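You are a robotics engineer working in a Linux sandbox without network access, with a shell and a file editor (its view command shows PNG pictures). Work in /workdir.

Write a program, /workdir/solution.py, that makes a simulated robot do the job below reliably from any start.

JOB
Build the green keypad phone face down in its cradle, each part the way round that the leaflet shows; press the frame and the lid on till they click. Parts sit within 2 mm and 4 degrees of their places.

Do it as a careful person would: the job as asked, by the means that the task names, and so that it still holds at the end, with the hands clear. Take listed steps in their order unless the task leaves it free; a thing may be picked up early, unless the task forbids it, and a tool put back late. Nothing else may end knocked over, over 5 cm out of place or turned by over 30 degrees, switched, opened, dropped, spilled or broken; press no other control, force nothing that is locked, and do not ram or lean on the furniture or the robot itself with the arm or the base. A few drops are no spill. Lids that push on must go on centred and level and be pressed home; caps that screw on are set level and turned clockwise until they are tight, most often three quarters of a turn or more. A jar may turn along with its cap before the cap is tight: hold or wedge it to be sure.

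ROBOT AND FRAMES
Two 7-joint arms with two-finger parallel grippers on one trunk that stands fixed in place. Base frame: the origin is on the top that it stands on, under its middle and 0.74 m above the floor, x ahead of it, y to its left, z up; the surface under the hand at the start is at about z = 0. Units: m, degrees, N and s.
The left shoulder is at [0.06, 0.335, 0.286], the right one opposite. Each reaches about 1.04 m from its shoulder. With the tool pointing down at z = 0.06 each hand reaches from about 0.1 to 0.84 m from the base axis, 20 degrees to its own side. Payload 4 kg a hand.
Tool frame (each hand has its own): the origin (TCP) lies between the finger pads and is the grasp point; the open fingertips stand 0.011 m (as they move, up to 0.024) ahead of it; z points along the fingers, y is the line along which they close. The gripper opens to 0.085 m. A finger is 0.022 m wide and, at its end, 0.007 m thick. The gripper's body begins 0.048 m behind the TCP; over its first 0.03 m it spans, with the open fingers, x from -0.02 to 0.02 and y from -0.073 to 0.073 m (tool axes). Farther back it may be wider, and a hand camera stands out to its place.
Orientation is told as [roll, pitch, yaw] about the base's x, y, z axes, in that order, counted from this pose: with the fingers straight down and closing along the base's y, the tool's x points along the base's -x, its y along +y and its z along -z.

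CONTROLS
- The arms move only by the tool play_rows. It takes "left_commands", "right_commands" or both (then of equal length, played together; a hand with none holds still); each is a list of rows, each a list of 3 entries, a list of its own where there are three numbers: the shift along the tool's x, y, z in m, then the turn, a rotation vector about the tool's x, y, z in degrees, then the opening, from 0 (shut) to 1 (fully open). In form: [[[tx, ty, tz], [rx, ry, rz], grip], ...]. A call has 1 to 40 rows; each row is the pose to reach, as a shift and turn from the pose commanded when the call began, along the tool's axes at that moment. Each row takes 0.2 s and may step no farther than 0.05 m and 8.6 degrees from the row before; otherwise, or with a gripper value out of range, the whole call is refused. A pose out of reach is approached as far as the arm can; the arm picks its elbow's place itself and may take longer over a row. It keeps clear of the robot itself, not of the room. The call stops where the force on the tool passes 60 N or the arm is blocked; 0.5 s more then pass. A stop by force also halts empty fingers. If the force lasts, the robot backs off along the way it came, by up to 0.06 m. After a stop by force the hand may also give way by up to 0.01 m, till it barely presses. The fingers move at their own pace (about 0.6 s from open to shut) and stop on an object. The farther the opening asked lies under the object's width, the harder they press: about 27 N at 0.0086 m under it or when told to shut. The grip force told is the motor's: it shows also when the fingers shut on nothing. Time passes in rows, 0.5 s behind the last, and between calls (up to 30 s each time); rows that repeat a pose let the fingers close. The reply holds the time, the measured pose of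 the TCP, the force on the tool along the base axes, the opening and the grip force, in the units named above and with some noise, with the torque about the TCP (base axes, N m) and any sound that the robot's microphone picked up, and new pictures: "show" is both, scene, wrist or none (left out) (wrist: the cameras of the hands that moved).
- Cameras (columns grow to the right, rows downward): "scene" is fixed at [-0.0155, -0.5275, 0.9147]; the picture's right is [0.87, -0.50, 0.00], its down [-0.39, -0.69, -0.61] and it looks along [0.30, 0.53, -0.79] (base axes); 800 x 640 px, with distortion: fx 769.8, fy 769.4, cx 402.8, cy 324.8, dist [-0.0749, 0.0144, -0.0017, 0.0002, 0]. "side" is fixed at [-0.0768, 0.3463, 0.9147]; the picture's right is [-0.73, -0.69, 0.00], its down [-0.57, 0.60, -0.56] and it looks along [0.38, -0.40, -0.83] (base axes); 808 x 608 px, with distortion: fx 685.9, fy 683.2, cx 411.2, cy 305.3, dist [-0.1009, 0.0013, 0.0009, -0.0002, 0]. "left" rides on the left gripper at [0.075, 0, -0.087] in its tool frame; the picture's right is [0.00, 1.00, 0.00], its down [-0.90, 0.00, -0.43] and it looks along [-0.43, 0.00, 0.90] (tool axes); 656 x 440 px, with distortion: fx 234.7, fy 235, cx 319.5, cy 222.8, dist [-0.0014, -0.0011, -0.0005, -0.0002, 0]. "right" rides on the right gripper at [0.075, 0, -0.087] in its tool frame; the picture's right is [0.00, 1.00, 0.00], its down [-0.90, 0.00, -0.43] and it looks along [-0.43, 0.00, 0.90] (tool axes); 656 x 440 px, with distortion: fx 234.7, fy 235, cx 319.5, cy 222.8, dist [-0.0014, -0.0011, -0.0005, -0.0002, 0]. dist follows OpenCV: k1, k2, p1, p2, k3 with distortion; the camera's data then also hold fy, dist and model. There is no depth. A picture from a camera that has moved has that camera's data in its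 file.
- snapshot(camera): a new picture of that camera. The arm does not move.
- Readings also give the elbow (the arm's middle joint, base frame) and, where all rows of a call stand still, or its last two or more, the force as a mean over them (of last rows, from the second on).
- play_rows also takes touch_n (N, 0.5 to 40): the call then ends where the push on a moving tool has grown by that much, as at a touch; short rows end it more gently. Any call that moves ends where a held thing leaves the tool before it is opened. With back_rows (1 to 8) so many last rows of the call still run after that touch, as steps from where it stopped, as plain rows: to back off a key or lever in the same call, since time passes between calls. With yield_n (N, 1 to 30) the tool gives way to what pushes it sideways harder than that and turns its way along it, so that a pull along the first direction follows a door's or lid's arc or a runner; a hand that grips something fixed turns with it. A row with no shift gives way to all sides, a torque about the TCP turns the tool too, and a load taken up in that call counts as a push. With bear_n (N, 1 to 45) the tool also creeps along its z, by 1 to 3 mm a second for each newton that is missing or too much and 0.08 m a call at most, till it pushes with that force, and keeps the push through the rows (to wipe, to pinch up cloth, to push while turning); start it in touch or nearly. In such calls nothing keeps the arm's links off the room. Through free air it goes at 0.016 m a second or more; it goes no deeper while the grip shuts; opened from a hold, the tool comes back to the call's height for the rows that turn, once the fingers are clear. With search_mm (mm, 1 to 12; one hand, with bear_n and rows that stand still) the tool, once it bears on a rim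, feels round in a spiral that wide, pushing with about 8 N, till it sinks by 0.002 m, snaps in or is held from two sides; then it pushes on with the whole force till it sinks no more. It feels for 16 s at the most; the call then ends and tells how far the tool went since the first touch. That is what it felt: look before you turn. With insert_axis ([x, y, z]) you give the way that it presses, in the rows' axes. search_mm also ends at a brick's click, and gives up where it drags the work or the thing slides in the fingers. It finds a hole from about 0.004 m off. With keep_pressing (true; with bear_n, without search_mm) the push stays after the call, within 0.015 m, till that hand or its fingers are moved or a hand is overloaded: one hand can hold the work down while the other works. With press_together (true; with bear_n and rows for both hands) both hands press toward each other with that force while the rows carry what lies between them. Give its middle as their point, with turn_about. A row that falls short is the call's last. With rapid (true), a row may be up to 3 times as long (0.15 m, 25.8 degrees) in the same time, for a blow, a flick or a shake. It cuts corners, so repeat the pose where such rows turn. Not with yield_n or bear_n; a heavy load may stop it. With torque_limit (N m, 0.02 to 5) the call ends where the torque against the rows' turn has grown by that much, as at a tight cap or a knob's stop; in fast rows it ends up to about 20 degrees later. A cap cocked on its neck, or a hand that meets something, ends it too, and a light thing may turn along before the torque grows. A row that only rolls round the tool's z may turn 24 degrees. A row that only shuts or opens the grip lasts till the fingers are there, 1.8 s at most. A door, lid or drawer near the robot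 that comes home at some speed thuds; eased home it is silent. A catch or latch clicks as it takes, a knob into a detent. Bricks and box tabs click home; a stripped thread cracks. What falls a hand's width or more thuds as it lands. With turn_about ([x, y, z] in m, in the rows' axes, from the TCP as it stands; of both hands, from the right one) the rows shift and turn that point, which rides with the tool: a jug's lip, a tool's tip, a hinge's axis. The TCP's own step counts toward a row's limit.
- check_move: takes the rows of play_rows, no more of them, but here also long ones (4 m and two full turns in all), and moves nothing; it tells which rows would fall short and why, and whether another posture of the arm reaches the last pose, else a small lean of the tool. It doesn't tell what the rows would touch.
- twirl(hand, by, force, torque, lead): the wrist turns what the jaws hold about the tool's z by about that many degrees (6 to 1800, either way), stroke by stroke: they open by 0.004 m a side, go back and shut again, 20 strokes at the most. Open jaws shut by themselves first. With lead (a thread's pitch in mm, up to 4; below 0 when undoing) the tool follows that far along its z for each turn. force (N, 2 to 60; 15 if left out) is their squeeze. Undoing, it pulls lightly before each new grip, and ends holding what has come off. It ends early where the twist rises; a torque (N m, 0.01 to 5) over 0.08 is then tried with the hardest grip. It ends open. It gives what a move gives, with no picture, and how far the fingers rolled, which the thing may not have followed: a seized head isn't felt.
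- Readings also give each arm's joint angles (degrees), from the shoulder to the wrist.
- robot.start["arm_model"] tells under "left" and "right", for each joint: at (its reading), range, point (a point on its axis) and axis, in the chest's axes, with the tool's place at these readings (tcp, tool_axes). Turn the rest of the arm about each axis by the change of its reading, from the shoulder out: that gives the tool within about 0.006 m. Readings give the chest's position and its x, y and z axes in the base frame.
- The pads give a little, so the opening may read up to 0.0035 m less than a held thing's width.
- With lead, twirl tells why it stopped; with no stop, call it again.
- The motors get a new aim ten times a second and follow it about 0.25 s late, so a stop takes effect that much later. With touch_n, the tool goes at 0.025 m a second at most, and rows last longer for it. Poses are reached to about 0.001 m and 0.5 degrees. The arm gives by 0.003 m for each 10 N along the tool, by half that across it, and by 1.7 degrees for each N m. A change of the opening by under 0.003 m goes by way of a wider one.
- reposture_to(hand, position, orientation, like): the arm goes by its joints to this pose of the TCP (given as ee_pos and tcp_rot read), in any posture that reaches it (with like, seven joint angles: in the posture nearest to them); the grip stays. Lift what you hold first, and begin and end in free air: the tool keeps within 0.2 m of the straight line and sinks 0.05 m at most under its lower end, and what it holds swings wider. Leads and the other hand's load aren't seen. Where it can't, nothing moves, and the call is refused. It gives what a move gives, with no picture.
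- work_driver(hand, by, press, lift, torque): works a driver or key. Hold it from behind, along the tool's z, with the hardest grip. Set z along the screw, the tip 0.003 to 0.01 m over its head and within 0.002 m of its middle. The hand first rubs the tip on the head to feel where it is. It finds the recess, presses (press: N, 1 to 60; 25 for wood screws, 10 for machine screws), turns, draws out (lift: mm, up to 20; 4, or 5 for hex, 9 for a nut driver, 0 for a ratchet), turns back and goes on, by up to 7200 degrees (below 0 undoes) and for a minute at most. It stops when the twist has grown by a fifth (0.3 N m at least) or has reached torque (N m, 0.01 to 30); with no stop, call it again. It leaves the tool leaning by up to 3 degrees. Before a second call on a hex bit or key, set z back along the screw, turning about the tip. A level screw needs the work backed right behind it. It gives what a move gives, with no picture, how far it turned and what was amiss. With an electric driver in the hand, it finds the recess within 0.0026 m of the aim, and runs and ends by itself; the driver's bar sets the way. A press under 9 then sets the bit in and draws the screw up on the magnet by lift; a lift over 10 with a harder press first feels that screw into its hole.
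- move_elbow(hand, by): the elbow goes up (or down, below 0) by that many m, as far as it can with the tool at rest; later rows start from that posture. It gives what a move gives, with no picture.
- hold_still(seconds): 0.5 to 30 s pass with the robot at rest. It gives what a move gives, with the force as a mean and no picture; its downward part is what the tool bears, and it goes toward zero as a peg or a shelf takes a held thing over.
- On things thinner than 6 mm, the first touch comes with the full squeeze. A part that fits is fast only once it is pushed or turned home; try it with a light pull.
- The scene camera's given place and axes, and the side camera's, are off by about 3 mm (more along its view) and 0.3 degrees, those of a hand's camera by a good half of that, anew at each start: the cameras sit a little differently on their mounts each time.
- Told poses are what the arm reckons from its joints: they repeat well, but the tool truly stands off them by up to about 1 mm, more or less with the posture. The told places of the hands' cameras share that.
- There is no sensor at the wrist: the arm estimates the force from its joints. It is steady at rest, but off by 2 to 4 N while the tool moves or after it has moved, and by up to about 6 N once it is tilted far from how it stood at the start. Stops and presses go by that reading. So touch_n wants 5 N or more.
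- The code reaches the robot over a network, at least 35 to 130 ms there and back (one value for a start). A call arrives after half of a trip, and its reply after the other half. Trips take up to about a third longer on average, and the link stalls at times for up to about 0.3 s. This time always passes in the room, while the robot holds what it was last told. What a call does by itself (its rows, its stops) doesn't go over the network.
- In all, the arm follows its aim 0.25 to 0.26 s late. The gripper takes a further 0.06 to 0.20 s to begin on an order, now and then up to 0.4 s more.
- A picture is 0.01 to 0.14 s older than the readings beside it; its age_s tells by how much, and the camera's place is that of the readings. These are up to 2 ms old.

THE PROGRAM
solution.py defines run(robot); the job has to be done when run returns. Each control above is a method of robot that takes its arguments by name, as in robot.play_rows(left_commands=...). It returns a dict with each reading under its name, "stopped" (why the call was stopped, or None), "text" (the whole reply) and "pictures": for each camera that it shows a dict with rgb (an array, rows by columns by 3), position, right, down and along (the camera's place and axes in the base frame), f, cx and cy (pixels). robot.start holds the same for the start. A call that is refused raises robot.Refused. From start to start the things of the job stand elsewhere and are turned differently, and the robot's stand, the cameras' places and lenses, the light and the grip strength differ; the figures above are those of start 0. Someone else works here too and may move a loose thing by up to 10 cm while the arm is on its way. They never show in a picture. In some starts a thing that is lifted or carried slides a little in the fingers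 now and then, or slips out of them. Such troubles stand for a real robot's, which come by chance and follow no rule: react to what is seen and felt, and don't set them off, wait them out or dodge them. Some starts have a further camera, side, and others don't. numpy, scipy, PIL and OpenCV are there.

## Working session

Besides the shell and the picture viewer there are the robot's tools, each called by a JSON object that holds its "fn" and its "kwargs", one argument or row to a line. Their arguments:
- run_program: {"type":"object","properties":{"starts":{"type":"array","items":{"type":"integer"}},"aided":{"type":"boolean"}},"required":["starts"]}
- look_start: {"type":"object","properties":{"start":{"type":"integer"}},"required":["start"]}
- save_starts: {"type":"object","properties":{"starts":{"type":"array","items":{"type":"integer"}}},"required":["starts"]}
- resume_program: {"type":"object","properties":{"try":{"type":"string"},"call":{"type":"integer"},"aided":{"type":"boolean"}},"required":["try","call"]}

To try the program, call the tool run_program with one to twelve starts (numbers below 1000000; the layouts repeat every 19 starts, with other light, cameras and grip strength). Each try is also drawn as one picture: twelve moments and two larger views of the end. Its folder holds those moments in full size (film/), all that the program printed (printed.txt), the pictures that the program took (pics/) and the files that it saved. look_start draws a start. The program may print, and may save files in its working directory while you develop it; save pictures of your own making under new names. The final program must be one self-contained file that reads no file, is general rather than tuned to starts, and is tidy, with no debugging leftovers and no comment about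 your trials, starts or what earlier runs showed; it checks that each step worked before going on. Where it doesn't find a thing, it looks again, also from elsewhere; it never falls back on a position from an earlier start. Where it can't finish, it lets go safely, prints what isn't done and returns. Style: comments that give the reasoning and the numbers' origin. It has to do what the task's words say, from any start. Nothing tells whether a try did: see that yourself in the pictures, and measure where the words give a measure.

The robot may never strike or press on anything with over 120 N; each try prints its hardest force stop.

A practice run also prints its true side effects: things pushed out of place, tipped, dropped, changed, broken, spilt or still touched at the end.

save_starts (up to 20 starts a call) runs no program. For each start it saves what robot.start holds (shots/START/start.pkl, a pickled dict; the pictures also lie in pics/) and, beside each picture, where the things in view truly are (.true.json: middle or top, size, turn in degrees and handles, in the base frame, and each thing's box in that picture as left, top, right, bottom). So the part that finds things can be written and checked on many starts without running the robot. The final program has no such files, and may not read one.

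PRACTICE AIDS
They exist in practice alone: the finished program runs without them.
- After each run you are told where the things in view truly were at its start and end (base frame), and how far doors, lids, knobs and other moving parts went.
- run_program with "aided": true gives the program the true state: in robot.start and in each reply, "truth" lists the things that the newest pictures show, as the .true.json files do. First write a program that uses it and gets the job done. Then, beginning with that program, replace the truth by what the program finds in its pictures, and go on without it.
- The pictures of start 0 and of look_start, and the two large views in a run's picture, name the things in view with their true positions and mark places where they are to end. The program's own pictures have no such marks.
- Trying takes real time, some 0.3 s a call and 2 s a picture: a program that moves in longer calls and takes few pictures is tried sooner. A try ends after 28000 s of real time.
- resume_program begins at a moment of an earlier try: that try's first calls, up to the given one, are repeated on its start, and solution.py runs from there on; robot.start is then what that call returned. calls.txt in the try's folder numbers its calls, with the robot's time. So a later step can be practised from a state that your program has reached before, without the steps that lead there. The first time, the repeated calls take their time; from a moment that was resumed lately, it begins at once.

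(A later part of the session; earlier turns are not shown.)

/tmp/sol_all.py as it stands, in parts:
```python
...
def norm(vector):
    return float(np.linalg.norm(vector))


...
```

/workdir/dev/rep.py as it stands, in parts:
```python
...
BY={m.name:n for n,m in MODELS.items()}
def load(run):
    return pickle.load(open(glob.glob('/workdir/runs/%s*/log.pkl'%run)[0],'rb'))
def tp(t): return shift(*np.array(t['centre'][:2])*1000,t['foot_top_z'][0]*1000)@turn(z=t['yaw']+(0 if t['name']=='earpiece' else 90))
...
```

{"fn": "run_program", "kwargs": {
  "starts": [107,193,196,198,200,201],
  "aided": true
}}

```text
start 107: the program ran to its end; ended at 563 s after 422 calls; force stops 0; side effects: none; picture: runs/026_start107/film.png
truly, at the start (base frame, m): front shell middle [0.267, 0.133, 0.019], turned -77.0 degrees; rubber keypad middle [0.145, 0.105, 0.017], turned -77.0 degrees; small display middle [0.165, 0.014, 0.017], turned -77.0 degrees; earpiece middle [0.166, -0.309, 0.017], turned -97.0 degrees; logic board middle [0.287, 0.041, 0.017], turned -77.0 degrees; round loudspeaker middle [0.211, -0.314, 0.018], turned -97.0 degrees; square camera middle [0.205, -0.37, 0.018], turned -97.0 degrees; vibration motor middle [0.16, -0.365, 0.018], turned -97.0 degrees; slim battery middle [0.193, -0.25, 0.018], turned -97.0 degrees; middle frame middle [0.123, -0.454, 0.01], turned -40.0 degrees; battery lid middle [0.284, -0.457, 0.009], turned -154.0 degrees; keypad phone leaflet middle [0.55, -0.222, 0.133], turned -99.0 degrees; rear parts board middle [0.266, -0.316, 0.008], turned -97.0 degrees; front parts board middle [0.233, 0.077, 0.008], turned -77.0 degrees; white phone screen middle [0.34, -0.815, 0.016], turned -90.0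 degrees
truly, at the end (base frame, m): front shell middle [0.35, -0.12, 0.016], turned -90.0 degrees; rubber keypad middle [0.32, -0.121, 0.015], turned -90.0 degrees; small display middle [0.372, -0.121, 0.015], turned -90.0 degrees; earpiece middle [0.404, -0.12, 0.015], turned -91.0 degrees; logic board middle [0.35, -0.12, 0.019], turned -90.0 degrees; round loudspeaker middle [0.225, -0.286, 0.018], turned -81.0 degrees; square camera middle [0.234, -0.341, 0.018], turned -81.0 degrees; vibration motor middle [0.189, -0.348, 0.018], turned -81.0 degrees; slim battery middle [0.191, -0.229, 0.018], turned -81.0 degrees; middle frame middle [0.342, -0.394, 0.006], turned -87.0 degrees; battery lid middle [0.364, -0.333, 0.012], turned -81.0 degrees; rear parts board middle [0.279, -0.274, 0.008], turned -81.0 degrees; camera rest middle [0.3, 0.64, 0.008], turned -90.0 degrees; keypad phone leaflet middle [0.554, -0.221, 0.133], turned -101.0 degrees; orange phone cover middle [0.35, 0.5, 0.031], turned -90.0 degrees; white phone screen middle [0.34, -0.815, 0.016], turned -90.0 degrees
Trying again: the left hand did not get to its pose (the arm fell short).
Trying again: the part has slipped out of the fingers.
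Trying again: the fingers met something on the way down to the middle frame.
Trying again: the fingers met something on the way down to the middle frame.
Trying again: the fingers met something on the way down to the middle frame.
Trying again: the fingers met something on the way down to the middle frame.
Trying again: the fingers met something on the way down to the middle frame.
Trying again: the fingers met something on the way down to the middle frame.
Trying again: the fingers met something on the way down to the middle frame.
Trying again: the fingers met something on the way down to the middle frame.
Not done: the middle frame could not be put in. Not in place: middle frame, vibration motor, square camera, loudspeaker, battery, lid
calls 422 t 562.9

start 193: the program ran to its end; ended at 569 s after 468 calls; force stops 0; side effects: none; picture: runs/026_start193/film.png
truly, at the start (base frame, m): front shell middle [0.331, 0.298, 0.019], turned -80.0 degrees; rubber keypad middle [0.208, 0.276, 0.017], turned -80.0 degrees; small display middle [0.224, 0.184, 0.017], turned -80.0 degrees; earpiece middle [0.225, -0.113, 0.017], turned -94.0 degrees; logic board middle [0.347, 0.205, 0.017], turned -80.0 degrees; round loudspeaker middle [0.27, -0.116, 0.018], turned -94.0 degrees; square camera middle [0.266, -0.172, 0.018], turned -94.0 degrees; vibration motor middle [0.222, -0.169, 0.018], turned -94.0 degrees; slim battery middle [0.249, -0.053, 0.018], turned -94.0 degrees; middle frame middle [0.407, -0.06, 0.014], turned -64.0 degrees; battery lid middle [0.355, -0.217, 0.012], turned 56.0 degrees; keypad phone leaflet middle [0.617, 0.096, 0.133], turned -87.0 degrees; front parts board middle [0.295, 0.244, 0.008], turned -80.0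 degrees; rear parts board middle [0.325, -0.116, 0.008], turned -94.0 degrees; red scrap tray middle [0.31, 0.545, 0.011], turned -90.0 degrees
truly, at the end (base frame, m): front shell middle [0.35, 0.08, 0.016], turned -90.0 degrees; small display middle [0.372, 0.079, 0.015], turned -89.0 degrees; earpiece middle [0.405, 0.079, 0.015], turned -88.0 degrees; logic board middle [0.351, 0.079, 0.019], turned -90.0 degrees; round loudspeaker middle [0.376, 0.087, 0.026], turned -96.0 degrees; square camera middle [0.4, 0.079, 0.027], turned -90.0 degrees; vibration motor middle [0.376, 0.065, 0.026], turned -90.0 degrees; slim battery middle [0.329, 0.08, 0.027], turned -90.0 degrees; middle frame middle [0.35, 0.08, 0.022], turned -90.0 degrees; battery lid middle [0.35, 0.08, 0.028], turned -90.0 degrees; black rubber pad middle [0.14, -0.615, 0.018], turned -90.0 degrees; front parts board middle [0.295, 0.244, 0.008], turned -80.0 degrees; pink phone body middle [0.24, -0.615, 0.019], turned -90.0 degrees; phone parts board middle [0.24, -0.615, 0.008], turned -90.0 degrees; rear parts board middle [0.325, -0.116, 0.008], turned -94.0 degrees; press base middle [0.315, -0.82, 0.035], turned -90.0 degrees
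The phone is built; the frame and the lid have clicked.
calls 468 t 568.8

start 196: the program ran to its end; ended at 567 s after 475 calls; force stops 0; side effects: none; picture: runs/026_start196/film.png
truly, at the start (base frame, m): front shell middle [0.319, 0.282, 0.019], turned -103.0 degrees; rubber keypad middle [0.197, 0.309, 0.017], turned -103.0 degrees; small display middle [0.176, 0.217, 0.017], turned -103.0 degrees; earpiece middle [0.225, -0.059, 0.017], turned -97.0 degrees; logic board middle [0.298, 0.19, 0.017], turned -103.0 degrees; round loudspeaker middle [0.269, -0.064, 0.018], turned -97.0 degrees; square camera middle [0.263, -0.12, 0.018], turned -97.0 degrees; vibration motor middle [0.218, -0.114, 0.018], turned -97.0 degrees; slim battery middle [0.252, 0.0, 0.018], turned -97.0 degrees; middle frame middle [0.207, -0.293, 0.006], turned -83.0 degrees; battery lid middle [0.387, -0.177, 0.012], turned 17.0 degrees; rear parts board middle [0.325, -0.067, 0.008], turned -97.0 degrees; keypad phone leaflet middle [0.597, 0.148, 0.133], turned -82.0 degrees; red scrap tray middle [0.31, 0.545, 0.011], turned -90.0 degrees; front parts board middle [0.264, 0.245, 0.008], turned -103.0 degrees; camera leaflet middle [0.609, 0.7, 0.133], turned -90.0 degrees
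truly, at the end (base frame, m): front shell middle [0.35, 0.08, 0.016], turned -90.0 degrees; rubber keypad middle [0.321, 0.08, 0.015], turned -90.0 degrees; small display middle [0.372, 0.079, 0.015], turned -90.0 degrees; earpiece middle [0.405, 0.079, 0.015], turned -90.0 degrees; logic board middle [0.351, 0.079, 0.019], turned -90.0 degrees; round loudspeaker middle [0.376, 0.087, 0.026], turned -97.0 degrees; square camera middle [0.4, 0.079, 0.027], turned -90.0 degrees; vibration motor middle [0.376, 0.064, 0.026], turned -90.0 degrees; slim battery middle [0.329, 0.079, 0.027], turned -90.0 degrees; middle frame middle [0.35, 0.08, 0.022], turned -90.0 degrees; battery lid middle [0.35, 0.08, 0.028], turned -90.0 degrees; keypad phone leaflet middle [0.597, 0.148, 0.133], turned -82.0 degrees; black rubber pad middle [0.14, -0.615, 0.018], turned -90.0 degrees; rear parts board middle [0.325, -0.067, 0.008], turned -97.0 degrees; pink phone body middle [0.24, -0.615, 0.019], turned -90.0 degrees; phone parts board middle [0.24, -0.615, 0.008], turned -90.0 degrees
The phone is built; the frame and the lid have clicked.
calls 475 t 567.2

start 198: the program ran to its end; ended at 578 s after 476 calls; force stops 0; side effects: none; picture: runs/026_start198/film.png
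truly, at the start (base frame, m): front shell middle [0.395, 0.286, 0.019], turned -82.0 degrees; rubber keypad middle [0.271, 0.269, 0.017], turned -82.0 degrees; small display middle [0.284, 0.176, 0.017], turned -82.0 degrees; earpiece middle [0.249, -0.16, 0.017], turned -69.0 degrees; logic board middle [0.408, 0.193, 0.017], turned -82.0 degrees; round loudspeaker middle [0.292, -0.144, 0.018], turned -69.0 degrees; square camera middle [0.311, -0.197, 0.018], turned -69.0 degrees; vibration motor middle [0.269, -0.213, 0.018], turned -69.0 degrees; slim battery middle [0.246, -0.095, 0.018], turned -69.0 degrees; middle frame middle [0.125, 0.076, 0.006], turned -12.0 degrees; battery lid middle [0.439, -0.154, 0.012], turned -149.0 degrees; front parts board middle [0.357, 0.233, 0.008], turned -82.0 degrees; keypad phone leaflet middle [0.624, 0.081, 0.133], turned -90.0 degrees; rear parts board middle [0.342, -0.121, 0.008], turned -69.0 degrees; red scrap tray middle [0.31, 0.545, 0.011], turned -90.0 degrees
truly, at the end (base frame, m): front shell middle [0.35, 0.08, 0.016], turned -90.0 degrees; rubber keypad middle [0.321, 0.08, 0.015], turned -90.0 degrees; small display middle [0.372, 0.08, 0.015], turned -90.0 degrees; earpiece middle [0.405, 0.079, 0.015], turned -90.0 degrees; logic board middle [0.351, 0.08, 0.019], turned -90.0 degrees; round loudspeaker middle [0.376, 0.088, 0.026], turned -60.0 degrees; square camera middle [0.4, 0.08, 0.027], turned -90.0 degrees; vibration motor middle [0.377, 0.065, 0.026], turned -90.0 degrees; slim battery middle [0.328, 0.079, 0.027], turned -89.0 degrees; middle frame middle [0.35, 0.08, 0.022], turned -90.0 degrees; battery lid middle [0.35, 0.08, 0.028], turned -90.0 degrees; black rubber pad middle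 [0.14, -0.615, 0.018], turned -90.0 degrees; front parts board middle [0.357, 0.233, 0.008], turned -82.0 degrees; pink phone body middle [0.24, -0.615, 0.019], turned -90.0 degrees; phone parts board middle [0.24, -0.615, 0.008], turned -90.0 degrees; rear parts board middle [0.342, -0.121, 0.008], turned -69.0 degrees
The phone is built; the frame and the lid have clicked.
calls 476 t 577.7

start 200: the program ran to its end; ended at 574 s after 486 calls; force stops 0; side effects: none; picture: runs/026_start200/film.png
truly, at the start (base frame, m): front shell middle [0.331, 0.34, 0.019], turned -98.0 degrees; rubber keypad middle [0.207, 0.358, 0.017], turned -98.0 degrees; small display middle [0.193, 0.265, 0.017], turned -98.0 degrees; earpiece middle [0.19, -0.109, 0.017], turned -99.0 degrees; logic board middle [0.317, 0.247, 0.017], turned -98.0 degrees; round loudspeaker middle [0.234, -0.116, 0.018], turned -99.0 degrees; square camera middle [0.225, -0.171, 0.018], turned -99.0 degrees; vibration motor middle [0.181, -0.164, 0.018], turned -99.0 degrees; slim battery middle [0.22, -0.051, 0.018], turned -99.0 degrees; middle frame middle [0.192, 0.088, 0.006], turned 1.0 degrees; battery lid middle [0.321, -0.27, 0.009], turned 131.0 degrees; keypad phone leaflet middle [0.561, 0.029, 0.133], turned -87.0 degrees; rear parts board middle [0.289, -0.121, 0.008], turned -99.0 degrees; front parts board middle [0.279, 0.3, 0.008], turned -98.0 degrees; red scrap tray middle [0.31, 0.545, 0.011], turned -90.0 degrees; camera leaflet middle [0.609, 0.7, 0.133], turned -90.0 degrees
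truly, at the end (base frame, m): front shell middle [0.35, 0.08, 0.016], turned -90.0 degrees; rubber keypad middle [0.321, 0.08, 0.015], turned -90.0 degrees; earpiece middle [0.405, 0.08, 0.015], turned -90.0 degrees; logic board middle [0.351, 0.08, 0.019], turned -90.0 degrees; round loudspeaker middle [0.376, 0.088, 0.026], turned -99.0 degrees; square camera middle [0.4, 0.08, 0.027], turned -90.0 degrees; vibration motor middle [0.376, 0.065, 0.026], turned -90.0 degrees; slim battery middle [0.328, 0.079, 0.027], turned -90.0 degrees; middle frame middle [0.35, 0.08, 0.022], turned -90.0 degrees; battery lid middle [0.35, 0.08, 0.028], turned -90.0 degrees; black rubber pad middle [0.14, -0.615, 0.018], turned -90.0 degrees; pink phone body middle [0.24, -0.615, 0.019], turned -90.0 degrees; phone parts board middle [0.24, -0.615, 0.008], turned -90.0 degrees; rear parts board middle [0.289, -0.121, 0.008], turned -99.0 degrees; front parts board middle [0.279, 0.3, 0.008], turned -98.0 degrees; keypad phone leaflet middle [0.561, 0.029, 0.133], turned -87.0 degrees
The phone is built; the frame and the lid have clicked.
calls 486 t 573.9

start 201: the program ran to its end; ended at 603 s after 492 calls; force stops 0; side effects: none; picture: runs/026_start201/film.png
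truly, at the start (base frame, m): front shell middle [0.292, 0.315, 0.019], turned -70.0 degrees; rubber keypad middle [0.175, 0.273, 0.017], turned -70.0 degrees; small display middle [0.207, 0.184, 0.017], turned -70.0 degrees; earpiece middle [0.25, -0.109, 0.017], turned -90.0 degrees; logic board middle [0.324, 0.227, 0.017], turned -70.0 degrees; round loudspeaker middle [0.295, -0.109, 0.018], turned -90.0 degrees; square camera middle [0.295, -0.165, 0.018], turned -90.0 degrees; vibration motor middle [0.25, -0.165, 0.018], turned -90.0 degrees; slim battery middle [0.27, -0.047, 0.018], turned -90.0 degrees; middle frame middle [0.426, -0.073, 0.014], turned -81.0 degrees; battery lid middle [0.089, -0.181, 0.004], turned -2.0 degrees; keypad phone leaflet middle [0.616, 0.091, 0.133], turned -91.0 degrees; rear parts board middle [0.35, -0.105, 0.008], turned -90.0 degrees; front parts board middle [0.266, 0.256, 0.008], turned -70.0 degrees; red scrap tray middle [0.31, 0.545, 0.011], turned -90.0 degrees
truly, at the end (base frame, m): front shell middle [0.35, 0.08, 0.016], turned -90.0 degrees; rubber keypad middle [0.321, 0.08, 0.015], turned -90.0 degrees; small display middle [0.372, 0.079, 0.015], turned -90.0 degrees; earpiece middle [0.405, 0.079, 0.015], turned -91.0 degrees; logic board middle [0.351, 0.08, 0.019], turned -90.0 degrees; round loudspeaker middle [0.376, 0.087, 0.026], turned -91.0 degrees; square camera middle [0.401, 0.079, 0.027], turned -91.0 degrees; vibration motor middle [0.376, 0.064, 0.026], turned -91.0 degrees; slim battery middle [0.328, 0.08, 0.027], turned -91.0 degrees; middle frame middle [0.35, 0.08, 0.022], turned -90.0 degrees; battery lid middle [0.35, 0.08, 0.028], turned -90.0 degrees; black rubber pad middle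 [0.14, -0.615, 0.018], turned -90.0 degrees; pink phone body middle [0.24, -0.615, 0.019], turned -90.0 degrees; front parts board middle [0.266, 0.256, 0.008], turned -70.0 degrees; rear parts board middle [0.35, -0.105, 0.008], turned -90.0 degrees; phone parts board middle [0.24, -0.615, 0.008], turned -90.0 degrees
The phone is built; the frame and the lid have clicked.
calls 492 t 603.4
```

```bash
cd /workdir; python dev/rep.py 026_start107 "middle frame" | cut -c1-220 | head -70; cat dev/c1.py; cat dev/m2.py; cat dev/r1.py
```

```text
== 026_start107
22 l survey   frame 0.15 0.00 [-0.2 0.5 3.0 0.0 0.0 2.0] z 0-20 t4
246 l trouble  frame 0.00 0.00 [98.2 5.5 87.4 3.2 -175.3 -0.0] z 0-20 t4
265 l measure  frame 0.11 0.96 [0.8 0.4 4.2 2.0 -3.0 -0.2] z 0-20 t4
276 r last     frame 0.00 0.89 [0.6 0.3 4.3 2.0 -3.3 -0.3] z 0-20 t4
278 r ground   frame -0.37 0.00 [0.6 0.3 4.3 2.0 -3.3 -0.3] z 0-20 t4
282 r closed   frame 54.00 7.20 [0.6 0.3 4.3 2.0 -3.3 -0.3] z 0-20 t4
285 r held     frame 0.00 0.90 [0.9 0.7 4.6 3.4 -2.9 -0.3] z 38-59 t4 in tool [37.5 -0.2 39.9]
286 r trouble  frame 0.00 0.00 [-23.0 38.1 62.2 177.9 26.7 -0.3] z 0-12 t0
315 l survey   frame 0.00 0.00 [0.6 1.3 0.0 0.0 0.0 1.0] z 0-12 t0
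325 r measure  frame 0.09 0.89 [1.2 0.3 -0.3 -0.2 0.2 0.3] z 0-12 t0
328 r last     frame 0.00 0.82 [0.7 0.2 -0.6 -0.3 0.2 0.1] z 0-12 t0
330 r ground   frame 15.84 0.00 [0.7 0.2 -0.6 -0.3 0.2 0.1] z 0-12 t0
330 r trouble  frame 0.00 0.00 [1.5 0.0 33.8 179.9 0.2 -0.9] z 0-12 t0
337 r measure  frame 0.06 0.91 [-0.4 0.3 -0.3 0.1 -0.2 0.3] z 0-12 t0
340 r last     frame 0.00 0.92 [-0.3 0.1 -0.0 -0.0 -0.1 0.3] z 0-12 t0
342 r ground   frame 7.14 0.00 [-0.3 0.1 -0.0 -0.0 -0.1 0.3] z 0-12 t0
342 r trouble  frame 0.00 0.00 [49.3 0.5 27.2 0.3 -170.6 -0.4] z 0-12 t0
349 r measure  frame 0.07 0.92 [1.1 0.3 -0.5 0.1 0.2 0.2] z 0-12 t0
352 r last     frame 0.00 0.89 [1.1 0.2 -0.4 -0.0 0.1 0.2] z 0-12 t0
354 r ground   frame 16.58 0.00 [1.1 0.2 -0.4 -0.0 0.1 0.2] z 0-12 t0
354 r trouble  frame 0.00 0.00 [-15.4 0.7 34.6 -179.9 -0.2 0.5] z 0-12 t0
360 r measure  frame 0.07 0.91 [1.2 0.2 -0.2 -0.5 0.2 0.2] z 0-12 t0
363 r last     frame 0.00 0.90 [0.8 0.1 -0.5 -0.5 0.2 0.2] z 0-12 t0
365 r ground   frame 14.78 0.00 [0.8 0.1 -0.5 -0.5 0.2 0.2] z 0-12 t0
365 r trouble  frame 0.00 0.00 [17.5 0.1 32.7 179.2 0.2 -0.5] z 0-12 t0
371 r measure  frame 0.07 0.91 [1.2 0.2 -0.3 -0.5 0.0 0.2] z 0-12 t0
374 r last     frame 0.00 0.95 [0.7 0.2 -0.4 -0.6 0.1 0.2] z 0-12 t0
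376 r ground   frame 13.72 0.00 [0.7 0.2 -0.4 -0.6 0.1 0.2] z 0-12 t0
376 r trouble  frame 0.00 0.00 [31.8 0.1 31.7 179.4 0.9 0.3] z 0-12 t0
382 r measure  frame 0.07 0.91 [1.0 0.1 -0.4 -0.2 0.1 0.3] z 0-12 t0
385 r last     frame 0.00 0.84 [0.8 0.3 -0.6 -0.2 0.2 0.2] z 0-12 t0
387 r ground   frame 16.47 0.00 [0.8 0.3 -0.6 -0.2 0.2 0.2] z 0-12 t0
387 r trouble  frame 0.00 0.00 [1.7 0.9 34.2 179.7 0.2 -0.5] z 0-12 t0
394 r measure  frame 0.06 0.93 [-0.2 0.3 -0.5 0.9 -0.2 0.3] z 0-12 t0
398 r last     frame 0.00 0.91 [-0.1 0.4 -0.3 0.8 -0.1 0.3] z 0-12 t0
400 r ground   frame 7.44 0.00 [-0.1 0.4 -0.3 0.8 -0.1 0.3] z 0-12 t0
400 r trouble  frame 0.00 0.00 [49.4 -0.8 27.1 0.2 -170.0 -1.2] z 0-12 t0
409 r measure  frame 0.07 0.92 [1.3 0.2 -0.2 -0.7 -0.1 0.4] z 0-12 t0
415 r last     frame 0.00 0.89 [-0.1 0.2 -0.5 -0.7 -0.2 0.3] z 0-12 t0
418 r ground   frame 16.86 0.00 [-0.1 0.2 -0.5 -0.7 -0.2 0.3] z 0-12 t0
418 r trouble  frame 0.00 0.00 [-30.2 1.6 36.4 0.7 -170.3 0.8] z 0-12 t0
from rep import *
L,V=load(sys.argv[1]); a,b=int(sys.argv[2]),int(sys.argv[3])
for e in L:
    if a<=e['n']<=b:
        if e['kind']=='call':
            r=e['reply']; sd='left' if 'left_commands' in e['kw'] or e['kw'].get('hand')=='left' else 'right'
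            rows=e['kw'].get(sd+'_commands',[])
            print(e['n'],e['f'][:4],sd[0],len(rows),'t%.1f'%r['t'],np.array(r[sd+'_ee_pos'])*1000,np.array(r[sd+'_tcp_rot']),'F',np.array(r[sd+'_force']),'w%.1f/%.1f'%(r[sd+'_gripper_width']*1000,rows[-1][2]*85 if rows else -1),r[sd+'_finger_force'],str(r['stopped'] or '')[:60],r.get('heard',''))
        else:
            t=e['truth'].get(BY.get(e['part']))
            print('    ',e['tag'],e['pose'][:3,3],'%.1f'%heading(e['pose']),t and (t['centre'],t['yaw'],t['tilt'],t['foot_top_z']))
from rep import *
# usage: run:call[:tag] ...   draws the notes' views
ims=[]
for a in sys.argv[1:]:
    r,n,*tag=a.split(':'); L,V=load(r)
    for e in L:
        if e['kind']=='note' and e['n']==int(n) and (not tag or e['tag']==tag[0]):
            m=CRADLE if e['part']=='cradle' else MODELS[BY[e['part']]]
            for i in e['views']: ims.append(draw(view(V,i),[(m,e['pose'])],int(__import__("os").environ.get("S",400)),'%s %s %s %.2f'%(r[-7:],n,e['tag'],e['b'])))
sheet(ims,'out/a.png',min(3,len(ims)))
from rep import *
import json
class FakeArm(Arm):
    def __init__(s,side,room):
        s.side=side; s.room=room; o=OUTWARD[side]; s.aim=shift(150,720*o,200)@turn(z=180+77*o)@DOWN; s.joints=[0]*7
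def things(k):
    T={}
    for f in glob.glob('/workdir/shots/%d/pics/*.true.json'%k):
        for t in json.load(open(f))['things']: T[t['name']]=t
    return T
CR={0:(350,-20),1:(350,80),2:(350,80),4:(300,-70),5:(350,-20),7:(350,30),12:(350,-120),18:(300,-70),16:(300,30),9:(350,-70)}
def job(k):
    T=things(k); j=Job.__new__(Job); j.room=Room(); j.arms={s:FakeArm(s,j.room) for s in OUTWARD}; j.arm=j.arms['left']
    j.record=Record(np.eye(4)); j.built={CRADLE:np.eye(4)}; j.furniture=[]
    lf=T.get('keypad phone leaflet'); 
    c=CR.get(k)
    if c is None:
        x=300 if lf is not None and lf['centre'][0]<0.58 and k not in(12,) else 350
        y=(T['front shell']['centre'][1]+T['earpiece']['centre'][1])*500-30; c=(x,round((y-30)/50)*50+30)
    j.cradle=shift(*c,12)
    if lf: a=np.radians(lf['yaw']+90); j.room.leaflet_foot=(lf['centre'][0]*1000-96/np.cos(a)+np.tan(a)*lf['centre'][1]*1000,-np.tan(a))
    else: j.room.leaflet_foot=(c[0]+160,0)
    j.lying={m:tp(T[n]) for n,m in MODELS.items() if n in T}
    for m in (FRAME,LID):
        if m in j.lying: j.lying[m][2,3]=T[BY[m.name]]['centre'][2]*1000-m.height/2
    return j,T
if __name__=='__main__':
  for k in range(19):
    j,T=job(k); out=[]
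    for st in STEPS:
        if st.part not in j.lying: out.append('?'); continue
        pose=j.lying[st.part]; goal=j.cradle@(shift(z=4.5) if st.base is FRAME else np.eye(4))@st.seat
        g=j.plan(st,pose,goal)
        if g is None: out.append('NONE'); continue
        tool=pose@turn(z=g.turned)@g.hold; over=shift(z=LOOK_HEIGHT)@tool
        m=min(j.room.margin(g.arm.side,p) for p in g.arm.route(over,68))
        a=FakeArm(g.arm.side,j.room); a.aim=over; a.joints[6]=posture(a.side,over,20)[2]*OUTWARD[a.side]; m2=min(j.room.margin(a.side,p) for p in a.route(shift(z=20)@goal@g.hold,68))
        lean=np.degrees(np.arccos(min(1,-tool[2,2])))
        out.append('%s%s%s%s'%(g.arm.side[0],'/%d'%lean if lean>1 else '','h%d'%g.handle.cost if g.handle.cost else '','T' if abs(wrap(heading(pose)+g.turned-heading(goal)))>100 and st.symmetry==180 else '')+('(%d,%d)'%(m,m2) if min(m,m2)<8 else '')); del j.lying[st.part]; j.arm=g.arm
    print(k,j.cradle[:2,3],' '.join(out))
```

View /workdir/runs/026_start107/film.png

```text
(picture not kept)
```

```bash
cd /workdir; python dev/c1.py 026_start107 236 292 | cut -c1-230; python - <<'E'
import sys; sys.path.insert(0,'dev')
from rep import *
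L,V=load('026_start107')
for e in L:
    if e['kind']=='call' and (240<=e['n']<=250 or 280<=e['n']<=292):
        print(e['n'], e['reply']['left_joint angles'], e['reply']['right_joint angles'], {k:(v[0],v[1]) for k,v in e['truth'].items() if k in('middle frame','battery lid','slim battery')})
        if e['n'] in (246,286): print(e['reply']['text'][:900])
E
```

```text
236 play r 2 t290.3 [305.2 -121.1 54.8] [-0.1 0.1 179.9] F [1.1 -0.2 -0.3] w85.3/85.0 0.0  
     cradle [350.7 -120.0 12.3] -0.1 None
     base [351.2 -120.2 12.3] -0.2 ([0.35, -0.12, 0.016], -90.0, 0, [0.012, 0.021])
     seated [350.7 -120.3 16.5] -0.1 ([0.35, -0.12, 0.019], -90.0, 0, [0.017, 0.022])
238 play r 18 t295.0 [359.0 -551.5 182.1] [-0.4 0.0 130.0] F [-0.4 -0.3 0.4] w85.3/85.0 0.0  
239 play r 8 t297.9 [151.1 -720.1 199.3] [-0.3 -0.1 103.2] F [-0.6 0.4 -0.3] w85.3/85.0 0.1  
240 play r 2 t299.6 [150.0 -720.3 199.3] [-0.3 -0.1 103.2] F [-0.3 0.3 -0.2] w85.3/85.0 0.0  
241 move r 0 t300.9 [150.0 -720.5 199.5] [-0.3 -0.1 103.2] F [-1.0 0.6 -0.3] w85.3/-1.0 0.0  
242 play l 18 t305.6 [378.8 94.1 197.5] [0.1 0.4 -103.1] F [1.3 2.2 1.8] w85.3/85.0 0.0  
243 play l 18 t309.8 [318.9 29.5 131.4] [-0.2 -0.1 130.5] F [-0.4 1.5 -1.2] w85.3/85.0 0.0  
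244 play l 18 t314.7 [269.9 -208.6 88.8] [0.0 -0.1 52.1] F [0.2 2.6 0.3] w85.3/85.0 0.0  
245 play l 9 t316.5 [182.7 -375.3 88.0] [0.1 4.7 52.1] F [1.5 2.0 -1.2] w85.3/85.0 0.2  
246 play l 2 t318.2 [181.9 -375.2 87.4] [0.1 4.7 52.1] F [1.3 3.1 -1.2] w85.3/85.0 0.1  
     trouble [181.9 -375.2 87.4] 52.1 ([0.123, -0.454, 0.01], -40.0, 4, [0.0, 0.02])
247 play l 2 t319.1 [182.0 -375.1 87.3] [0.1 4.7 52.1] F [1.5 2.8 -1.3] w85.3/85.0 0.1  
248 play l 1 t319.9 [182.0 -375.1 87.4] [0.1 4.7 52.1] F [1.5 2.8 -1.3] w85.3/85.0 0.0  
249 play l 18 t324.5 [321.2 29.2 150.3] [0.0 0.2 52.2] F [2.2 1.6 -0.3] w85.3/85.0 0.0  
250 play l 18 t328.6 [321.3 29.4 184.1] [0.0 0.0 -166.1] F [-0.4 1.1 0.9] w85.3/85.0 0.0  
251 play l 18 t332.8 [449.2 428.8 199.8] [0.1 -0.2 -103.3] F [-0.1 1.1 -1.3] w85.3/85.0 0.1  
252 play l 10 t335.5 [153.3 719.8 199.8] [0.1 -0.1 -103.2] F [1.0 3.0 -0.2] w85.3/85.0 0.1  
253 play l 2 t336.4 [153.1 719.8 199.7] [0.1 0.0 -103.2] F [1.3 2.3 -0.2] w85.3/85.0 0.0  
254 play l 2 t337.4 [150.6 720.9 199.7] [0.1 -0.1 -103.2] F [0.6 1.2 -0.8] w85.3/85.0 0.0  
255 move l 0 t338.2 [150.7 720.9 199.8] [0.1 -0.1 -103.2] F [0.7 1.1 -0.7] w85.3/-1.0 0.0  
256 play l 18 t343.1 [449.9 526.4 190.2] [-0.1 -8.7 -110.3] F [-0.5 2.4 0.7] w85.3/85.0 0.1  
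257 play l 18 t347.2 [551.9 93.0 181.2] [-0.2 -17.8 -117.9] F [0.1 0.9 0.4] w85.3/85.0 0.1  
258 play l 18 t351.5 [280.2 -371.4 172.9] [-0.2 -26.9 -125.4] F [1.1 3.2 -0.3] w85.3/85.0 0.0  
259 play l 9 t354.0 [106.6 -476.4 92.5] [-0.2 -30.1 -127.6] F [0.5 4.1 1.0] w85.3/85.0 0.1  
260 play l 2 t355.0 [106.5 -476.6 93.0] [-0.1 -30.1 -127.7] F [-0.1 4.3 1.2] w85.3/85.0 0.0  
261 play l 2 t355.9 [104.1 -475.8 93.0] [-0.1 -30.1 -128.2] F [0.3 3.9 2.0] w85.3/85.0 0.1  
263 play l 1 t356.7 [104.2 -478.0 66.5] [0.1 -30.4 -128.3] F [0.5 2.3 3.1] w85.3/85.0 0.7  
264 play l 2 t357.7 [104.3 -476.4 63.5] [-0.1 -30.1 -128.2] F [0.9 3.4 1.9] w85.3/85.0 0.0  
     measure [123.2 -453.1 4.2] 49.9 ([0.123, -0.454, 0.01], -40.0, 4, [0.0, 0.02])
266 play l 18 t362.6 [466.1 -155.3 163.3] [0.2 -22.7 -122.1] F [2.1 4.3 0.4] w85.3/85.0 0.0  
267 play l 18 t366.7 [540.7 329.4 178.6] [0.2 -13.7 -114.5] F [0.6 1.6 -0.8] w85.3/85.0 0.0  
268 play l 18 t370.9 [312.2 657.7 192.5] [0.2 -4.3 -107.1] F [0.3 0.9 -0.5] w85.3/85.0 0.1  
269 play l 9 t373.2 [153.1 720.5 200.6] [0.2 0.1 -103.2] F [1.8 0.5 0.6] w85.3/85.0 0.0  
270 play l 2 t374.2 [153.5 720.3 200.6] [0.1 0.1 -103.2] F [1.5 0.8 0.9] w85.3/85.0 0.0  
271 play l 2 t375.1 [150.1 720.0 199.8] [0.1 0.1 -103.2] F [0.9 0.4 0.6] w85.3/85.0 0.0  
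272 move l 0 t376.0 [150.3 720.1 199.8] [0.1 0.1 -103.2] F [0.8 1.0 0.4] w85.3/-1.0 0.1  
273 play r 18 t380.2 [103.3 -511.4 74.5] [-1.9 22.0 -137.3] F [-0.7 1.0 -0.9] w85.3/85.0 0.1  
274 play r 2 t381.1 [91.8 -492.1 60.7] [-2.0 23.2 -131.2] F [-0.2 0.9 0.2] w85.3/85.0 0.1  
275 play r 2 t382.6 [91.1 -492.4 40.2] [-2.1 23.2 -131.2] F [-1.1 1.3 -1.2] w62.3/62.0 0.0  
     last [123.1 -453.4 4.3] 49.7 ([0.123, -0.454, 0.01], -40.0, 4, [0.0, 0.02])
277 play r 1 t383.4 [91.2 -493.6 40.3] [-2.1 23.2 -131.2] F [-1.1 1.6 -1.4] w62.3/62.0 0.1  
278 play r 21 t387.2 [91.5 -492.2 22.2] [-1.9 23.2 -131.1] F [-0.7 1.8 0.6] w62.3/62.0 0.1 stopped in row 16 (right hand): the force on the tool change 
     ground [123.1 -453.4 4.3] 49.7 ([0.123, -0.454, 0.01], -40.0, 4, [0.0, 0.02])
279 play r 4 t388.5 [91.2 -491.6 25.3] [-2.4 23.6 -131.3] F [-0.5 1.2 -0.6] w62.3/62.0 0.0  
280 play r 4 t389.9 [91.4 -492.4 25.9] [-2.4 23.6 -131.3] F [-2.2 1.2 -0.8] w62.3/62.0 0.1  
281 play r 2 t391.0 [91.4 -492.4 25.9] [-2.4 23.6 -131.3] F [-2.1 1.3 -0.8] w55.1/55.2 0.1  
282 play r 2 t392.7 [91.4 -492.3 25.9] [-2.4 23.6 -131.3] F [-2.2 1.5 -0.6] w54.0/51.0 7.2  
     closed [123.1 -453.4 4.3] 49.7 ([0.123, -0.454, 0.01], -40.0, 4, [0.0, 0.02])
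283 play r 2 t393.8 [91.4 -492.3 25.9] [-2.4 23.6 -131.3] F [-2.2 1.5 -0.4] w54.0/47.5 17.6  
284 play r 8 t396.0 [91.2 -492.9 64.1] [-2.4 23.6 -131.3] F [-0.2 1.1 -1.1] w54.0/47.5 17.7  
     held [123.0 -453.9 42.6] 49.8 ([0.123, -0.455, 0.048], -40.0, 4, [0.038, 0.059])
286 play r 18 t399.9 [317.0 -357.2 62.2] [0.1 -0.2 -159.9] F [-0.4 0.9 -0.3] w47.9/47.5 0.0 stopped in row 17 (right hand): the held thing left the tool 
     trouble [317.0 -357.2 62.2] -159.9 ([0.342, -0.394, 0.006], -87.0, 0, [0.0, 0.012])
287 play r 2 t400.9 [317.0 -357.9 62.4] [0.1 -0.2 -160.0] F [0.2 0.9 -0.1] w54.0/53.9 0.0  
288 play r 1 t401.6 [317.0 -357.9 62.4] [0.1 -0.2 -160.0] F [0.1 0.8 -0.1] w54.0/53.9 0.1  
289 play r 13 t404.8 [338.9 -482.3 123.9] [-9.8 0.4 -90.4] F [-0.1 0.4 -1.2] w85.0/85.0 0.0  
290 play r 2 t405.8 [339.0 -481.8 124.3] [-9.7 0.3 -90.6] F [-0.3 0.1 -1.0] w85.0/85.0 0.1  
291 play r 2 t406.7 [340.0 -480.0 125.1] [-10.2 -0.3 -89.8] F [0.1 -0.4 -2.2] w85.0/85.0 0.0  
240 [-54.0, 20.3, 30.9, 105.5, -12.4, 57.2, 13.2] [-50.6, 21.3, 36.1, 105.3, -14.9, 58.3, 16.0] {'slim battery': ([0.193, -0.25, 0.018], -97.0), 'middle frame': ([0.123, -0.454, 0.01], -40.0), 'battery lid': ([0.284, -0.457, 0.009], -154.0)}
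241 [-54.0, 20.3, 30.9, 105.5, -12.4, 57.2, 13.2] [-60.0, 19.8, 23.1, 104.9, -9.4, 57.2, 10.2] {'slim battery': ([0.193, -0.25, 0.018], -97.0), 'middle frame': ([0.123, -0.454, 0.01], -40.0), 'battery lid': ([0.284, -0.457, 0.009], -154.0)}
242 [45.3, 18.9, 11.4, 105.6, -4.0, 55.9, -109.2] [-59.9, 19.9, 23.2, 104.9, -9.5, 57.2, 10.2] {'slim battery': ([0.193, -0.25, 0.018], -97.0), 'middle frame': ([0.123, -0.454, 0.01], -40.0), 'battery lid': ([0.284, -0.457, 0.009], -154.0)}
243 [34.2, 27.0, -20.6, 110.2, 13.3, 45.2, -12.7] [-59.9, 19.9, 23.2, 104.9, -9.5, 57.2, 10.2] {'slim battery': ([0.193, -0.25, 0.018], -97.0), 'middle frame': ([0.123, -0.454, 0.01], -40.0), 'battery lid': ([0.284, -0.457, 0.009], -154.0)}
244 [51.5, 53.4, -35.0, 73.4, 31.3, 62.7, 38.2] [-59.9, 19.9, 23.2, 104.9, -9.5, 57.2, 10.2] {'slim battery': ([0.193, -0.25, 0.018], -97.0), 'middle frame': ([0.123, -0.454, 0.01], -40.0), 'battery lid': ([0.284, -0.457, 0.009], -154.0)}
245 [71.4, 70.7, -33.8, 30.5, 28.7, 80.1, 40.5] [-59.9, 19.9, 23.2, 104.9, -9.5, 57.2, 10.2] {'slim battery': ([0.193, -0.25, 0.018], -97.0), 'middle frame': ([0.123, -0.454, 0.01], -40.0), 'battery lid': ([0.284, -0.457, 0.009], -154.0)}
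246 [71.3, 70.6, -33.8, 30.8, 28.7, 79.7, 40.4] [-59.9, 19.9, 23.2, 104.9, -9.5, 57.2, 10.2] {'slim battery': ([0.193, -0.25, 0.018], -97.0), 'middle frame': ([0.123, -0.454, 0.01], -40.0), 'battery lid': ([0.284, -0.457, 0.009], -154.0)}
t: 318.2
left_ee_pos: [0.1819, -0.3752, 0.0874]
left_tcp_rot: [0.1, 4.7, 52.1]
left_force: [1.3, 3.1, -1.2]
left_mean force: [1.81, 2.49, -1.45]
left_moment: [-0.48, 0.26, -0.02]
left_gripper_width: 0.0853
left_finger_force: 0.1
left_joint angles: [71.3, 70.6, -33.8, 30.8, 28.7, 79.7, 40.4]
left_elbow: [0.1929, -0.0431, 0.429]
right_ee_pos: [0.15, -0.7204, 0.1994]
right_tcp_rot: [-0.3, -0.1, 103.2]
right_force: [-0.4, 0.3, -1.1]
right_mean force: [-0.45, 0.4, -1.09]
right_moment: [-0.05, 0.04, 0.13]
right_gripper_width: 0.0853
right_finger_force: 0.0
right_joint angles: [-59.9, 19.9, 23.2, 104.9, -9.5, 57.2, 10.2]
right_elbow: [0.128, -0.4589, 0.681]
left joints allow a turn about the tool's z of: [20.0, 0.0]
chest position: [0.0, -0.0, 0.2856]
chest axes: [[1.0, 0.0, 0.0], [0.0, 1.0, 0.0], [0.0, 0.0, 1.0]]
247 [71.3, 70.6, -33.8, 30.9, 28.7, 79.7, 40.4] [-59.9, 19.9, 23.2, 104.9, -9.5, 57.2, 10.2] {'slim battery': ([0.193, -0.25, 0.018], -97.0), 'middle frame': ([0.123, -0.454, 0.01], -40.0), 'battery lid': ([0.284, -0.457, 0.009], -154.0)}
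248 [71.3, 70.6, -33.8, 30.9, 28.7, 79.7, 40.4] [-59.9, 19.9, 23.2, 104.9, -9.5, 57.2, 10.2] {'slim battery': ([0.193, -0.25, 0.018], -97.0), 'middle frame': ([0.123, -0.454, 0.01], -40.0), 'battery lid': ([0.284, -0.457, 0.009], -154.0)}
249 [18.5, 30.1, -42.9, 108.1, 25.5, 51.7, 54.2] [-59.9, 19.9, 23.2, 104.9, -9.5, 57.2, 10.2] {'slim battery': ([0.193, -0.25, 0.018], -97.0), 'middle frame': ([0.123, -0.454, 0.01], -40.0), 'battery lid': ([0.284, -0.457, 0.009], -154.0)}
250 [43.0, 20.6, -7.7, 106.0, 3.3, 53.6, -66.0] [-59.9, 19.9, 23.2, 104.9, -9.5, 57.2, 10.2] {'slim battery': ([0.193, -0.25, 0.018], -97.0), 'middle frame': ([0.123, -0.454, 0.01], -40.0), 'battery lid': ([0.284, -0.457, 0.009], -154.0)}
280 [-57.3, 19.9, 26.4, 105.2, -10.6, 57.2, 11.3] [-108.9, 37.8, -13.2, 140.1, -7.4, 24.0, 153.4] {'slim battery': ([0.193, -0.25, 0.018], -97.0), 'middle frame': ([0.123, -0.454, 0.01], -40.0), 'battery lid': ([0.284, -0.457, 0.009], -154.0)}
281 [-57.3, 19.9, 26.4, 105.2, -10.6, 57.2, 11.3] [-108.9, 37.8, -13.2, 140.1, -7.4, 24.0, 153.4] {'slim battery': ([0.193, -0.25, 0.018], -97.0), 'middle frame': ([0.123, -0.454, 0.01], -40.0), 'battery lid': ([0.284, -0.457, 0.009], -154.0)}
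282 [-57.3, 19.9, 26.4, 105.2, -10.6, 57.2, 11.3] [-108.9, 37.8, -13.2, 140.1, -7.4, 24.0, 153.4] {'slim battery': ([0.193, -0.25, 0.018], -97.0), 'middle frame': ([0.123, -0.454, 0.01], -40.0), 'battery lid': ([0.284, -0.457, 0.009], -154.0)}
283 [-57.3, 19.9, 26.4, 105.2, -10.6, 57.2, 11.3] [-109.0, 37.8, -13.2, 140.1, -7.4, 24.0, 153.4] {'slim battery': ([0.193, -0.25, 0.018], -97.0), 'middle frame': ([0.123, -0.454, 0.01], -40.0), 'battery lid': ([0.284, -0.457, 0.009], -154.0)}
284 [-57.3, 19.9, 26.4, 105.2, -10.6, 57.2, 11.3] [-110.1, 29.8, -14.4, 138.9, -7.7, 33.2, 152.5] {'slim battery': ([0.193, -0.25, 0.018], -97.0), 'middle frame': ([0.123, -0.455, 0.048], -40.0), 'battery lid': ([0.284, -0.457, 0.009], -154.0)}
286 [-57.4, 20.0, 26.4, 105.1, -10.6, 57.2, 11.4] [5.3, 23.5, 14.6, 140.0, -18.0, 18.3, 45.4] {'slim battery': ([0.191, -0.229, 0.018], -81.0), 'middle frame': ([0.342, -0.394, 0.006], -87.0), 'battery lid': ([0.364, -0.333, 0.012], -82.0)}
t: 399.9
left_ee_pos: [0.1494, 0.7206, 0.1998]
left_tcp_rot: [0.1, 0.1, -103.2]
left_force: [1.7, 1.6, -0.2]
left_moment: [-0.31, 0.27, -0.06]
left_gripper_width: 0.0853
left_finger_force: 0.0
left_joint angles: [-57.4, 20.0, 26.4, 105.1, -10.6, 57.2, 11.4]
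left_elbow: [0.1341, 0.4569, 0.68]
right_ee_pos: [0.317, -0.3572, 0.0622]
right_tcp_rot: [0.1, -0.2, -159.9]
right_force: [-0.4, 0.9, -0.3]
right_moment: [-0.19, -0.06, 0.19]
right_gripper_width: 0.0479
right_finger_force: 0.0
right_joint angles: [5.3, 23.5, 14.6, 140.0, -18.0, 18.3, 45.4]
right_elbow: [0.229, -0.3199, 0.671]
right joints allow a turn about the tool's z of: [280.0, -230.0]
chest position: [0.0, 0.0001, 0.2856]
chest axes: [[1.0, 0.0001, 0.0], [-0.0001, 1.0, 0.0], [0.0, 0.0, 1.0]]
stopped in row 17 (right hand): the held thing left the tool; the commanded pose is now the measured one
287 [-57.3, 19.9, 26.4, 105.2, -10.6, 57.2, 11.3] [5.2, 23.5, 14.6, 140.0, -18.0, 18.3, 45.4] {'slim battery': ([0.191, -0.229, 0.018], -81.0), 'middle frame': ([0.342, -0.394, 0.006], -87.0), 'battery lid': ([0.364, -0.333, 0.012], -82.0)}
288 [-57.3, 20.0, 26.4, 105.2, -10.6, 57.2, 11.3] [5.2, 23.5, 14.6, 140.0, -18.0, 18.3, 45.4] {'slim battery': ([0.191, -0.229, 0.018], -81.0), 'middle frame': ([0.342, -0.394, 0.006], -87.0), 'battery lid': ([0.364, -0.333, 0.012], -82.0)}
289 [-57.3, 20.0, 26.4, 105.1, -10.6, 57.2, 11.3] [-16.7, 23.3, 11.2, 117.7, -0.5, 48.3, 117.3] {'slim battery': ([0.191, -0.229, 0.018], -81.0), 'middle frame': ([0.342, -0.394, 0.006], -87.0), 'battery lid': ([0.364, -0.333, 0.012], -82.0)}
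290 [-57.3, 20.0, 26.4, 105.1, -10.6, 57.2, 11.3] [-16.5, 23.2, 11.3, 117.7, -0.4, 48.3, 117.0] {'slim battery': ([0.191, -0.229, 0.018], -81.0), 'middle frame': ([0.342, -0.394, 0.006], -87.0), 'battery lid': ([0.364, -0.333, 0.012], -82.0)}
291 [-57.3, 20.0, 26.4, 105.2, -10.6, 57.2, 11.3] [-15.5, 23.3, 11.4, 117.5, 0.4, 48.6, 116.2] {'slim battery': ([0.191, -0.229, 0.018], -81.0), 'middle frame': ([0.342, -0.394, 0.006], -87.0), 'battery lid': ([0.364, -0.333, 0.012], -82.0)}
```

```bash
cd /workdir; cat dev/rep.py | head -60; ls runs | wc -l; python - <<'E'
import sys,glob,os,pickle; sys.path.insert(0,'dev')
from rep import *
for d in sorted(glob.glob('runs/*')):
    r=os.path.basename(d)
    if not os.path.exists(d+'/log.pkl'): continue
    if int(r[:3])<12: continue
    try: L,V=load(r)
    except Exception as ex: print(r,'ERR'); continue
    first={}; out=[]
    seen=set()
    for e in L:
        if e['kind']=='note':
            for k,t in e['truth'].items():
                first.setdefault(k,t)
            if e['tag']=='measure' and e['part'] not in seen:
                seen.add(e['part']); k=BY[e['part']]
                if k in e['truth']:
                    dd=np.subtract(e['truth'][k]['centre'],first[k]['centre'])*1000
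                    if np.linalg.norm(dd)>3: out.append((k,dd.round().tolist(),e['truth'][k]['yaw']-first[k]['yaw']))
    print(r,out)
    del L,V
E
```

```text
from lib import *
np.set_printoptions(formatter={'float':lambda x:'%.1f'%x})
BY={m.name:n for n,m in MODELS.items()}
def load(run):
    return pickle.load(open(glob.glob('/workdir/runs/%s*/log.pkl'%run)[0],'rb'))
def tp(t): return shift(*np.array(t['centre'][:2])*1000,t['foot_top_z'][0]*1000)@turn(z=t['yaw']+(0 if t['name']=='earpiece' else 90))
def view(V,i): return View(*V[i][:5])
if __name__=='__main__':
  for run in sys.argv[1].split(','):
    L,V=load(run); print('==',run)
    for e in L:
        if e['kind']=='note' and (len(sys.argv)<3 or any(a in e['part'] or a==e['tag'] for a in sys.argv[2:])):
            n=BY.get(e['part']); t=e['truth'].get(n); s=''
            if t: T=tp(t); st=next(x for x in STEPS if x.part.name==e['part']); sy=st.symmetry or 1; T=T@turn(z=sy*round(wrap(heading(e['pose'])-heading(T))/sy)); s='%s z %d-%d t%s'%(d6(T,e['pose']),round(t['foot_top_z'][0]*1000),round(t['foot_top_z'][1]*1000),t.get('tilt'))
            else: s=np.r_[e['pose'][:3,3],rotvec(e['pose'])]
            if e['tag']=='held': s+=' in tool %s'%between(e['tool'],e['pose'])[:3,3]
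            if e['tag'] in('over','down','seated'):
                st=next(x for x in STEPS if x.part.name==e['part']); s+=' seat %s'%d6(e['cradle']@e['built'][st.base.name]@st.seat,e['pose'])
            print(e['n'],e['side'][0],'%-7s'%e['tag'],e['part'][-6:],'%.2f %.2f'%(e['a'],e['b']),s)
        elif e['kind']=='call' and len(sys.argv)<3 and (e['reply']['stopped'] and 'touch_n' not in e['kw'] or 'heard' in e['reply']): print(e['n'],'   stop:',str(e['reply']['stopped'])[:80],e['reply'].get('heard'))
69
012_start0 []
012_start5 []
013_start0 []
013_start5 []
013_start9 []
014_start5 []
014_start9 []
015_start0 []
015_start14 []
015_start8 []
015_start9 []
016_start8 []
016_start9 []
017_start8 []
017_start9 []
018_start2 []
018_start3 []
018_start9 []
019_start3 []
020_start3 [('battery lid', [-29.0, -62.0, -8.0], -16.0)]
021_start11 []
021_start3 [('square camera', [131.0, 75.0, -3.0], 45.0), ('round loudspeaker', [204.0, 151.0, -15.0], 98.0), ('slim battery', [33.0, 55.0, -15.0], 39.0), ('battery lid', [85.0, 84.0, 3.0], -12.0)]
021_start6 []
023_start107 []
023_start113 []
023_start190 []
023_start191 []
023_start192 []
023_start194 []
023_start195 []
023_start197 []
024_start0 []
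025_start0 []
026_start107 []
026_start193 []
026_start196 []
026_start198 []
026_start200 []
026_start201 []
```

```bash
cd /workdir; python - <<'E'
import sys,glob,os,pickle; sys.path.insert(0,'dev')
from rep import *
for d in sorted(glob.glob('runs/*')):
    r=os.path.basename(d)
    if not os.path.exists(d+'/log.pkl'): continue
    if int(r[:3])<5 or r[:3] in('020','021','019','025','024'): continue
    try: L,V=load(r)
    except Exception as ex: print(r,'ERR'); continue
    first={}; out=[]; picked=set()
    for e in L:
        if e['kind']=='call':
            for k,t in e['truth'].items():
                if k in picked: continue
                if k not in first: first[k]=t
                dd=np.subtract(t[0],first[k][0])*1000
                if np.linalg.norm(dd)>4: out.append((e['n'],k,dd.round().tolist())); picked.add(k)
        elif e['tag']=='closed': picked.add(BY.get(e['part']))
    print(r,out)
    del L,V
E
grep -il "someone\|moved" runs/*/*.txt | head; ls runs/026_start107
```

```text
006_start12 ERR
007_start1 ERR
007_start12 ERR
007_start15 ERR
007_start18 ERR
007_start4 ERR
007_start8 ERR
009_start0 ERR
009_start10 ERR
009_start14 ERR
009_start23 ERR
009_start31 ERR
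009_start5 ERR
009_start9 ERR
calls.txt
film
film.png
log.pkl
pics
printed.txt
solution.pyTraceback (most recent call last):
  File "<stdin>", line 12, in <module>
KeyError: 'truth'
```

```bash
cd /workdir; python - <<'E'
import sys,glob,os,pickle; sys.path.insert(0,'dev')
from rep import *
for d in sorted(glob.glob('runs/*')):
    r=os.path.basename(d)
    if not os.path.exists(d+'/log.pkl'): continue
    if int(r[:3])<10 or r[:3] in('020','021','019','025','024'): continue
    try: L,V=load(r)
    except Exception as ex: print(r,'ERR'); continue
    first={}; out=[]; picked=set()
    for v in V[:8]:
        for k,t in v[5].items(): first.setdefault(k,t)
    for e in L:
        if e['kind']=='note':
            if e['tag']=='closed': picked.add(e['part']); picked.add(BY.get(e['part']))
            for k,t in e['truth'].items():
                if k in picked: continue
                if k not in first: first[k]=t
                dd=np.subtract(t['centre'],first[k]['centre'])*1000
                if np.linalg.norm(dd)>4: out.append((e['n'],k,dd.round().tolist())); picked.add(k)
    print(r,out)
    del L,V
E
```

```text
010_start0 []
010_start5 []
011_start0 []
011_start5 []
011_start9 []
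012_start0 []
012_start5 []
013_start0 []
013_start5 []
013_start9 []
014_start5 []
014_start9 []
015_start0 []
015_start14 []
015_start8 []
015_start9 []
016_start8 []
016_start9 []
017_start8 []
017_start9 [(165, 'earpiece', [8.0, 0.0, -7.0])]
018_start2 []
018_start3 []
018_start9 []
023_start107 []
023_start113 []
023_start190 []
023_start191 []
023_start192 []
023_start194 []
023_start195 []
023_start197 []
026_start107 [(286, 'round loudspeaker', [14.0, 28.0, 0.0]), (286, 'square camera', [29.0, 29.0, 0.0]), (286, 'vibration motor', [29.0, 17.0, 0.0]), (286, 'slim battery', [-2.0, 21.0, 0.0]), (286, 'battery lid', [80.0, 124.0, 3.0]), (286, 'keypad phone leaflet', [4.0, 1.0, 0.0]), (286, 'rear parts board', [13.0, 42.0, 0.0])]
026_start193 []
026_start196 []
026_start198 []
026_start200 []
026_start201 []
```

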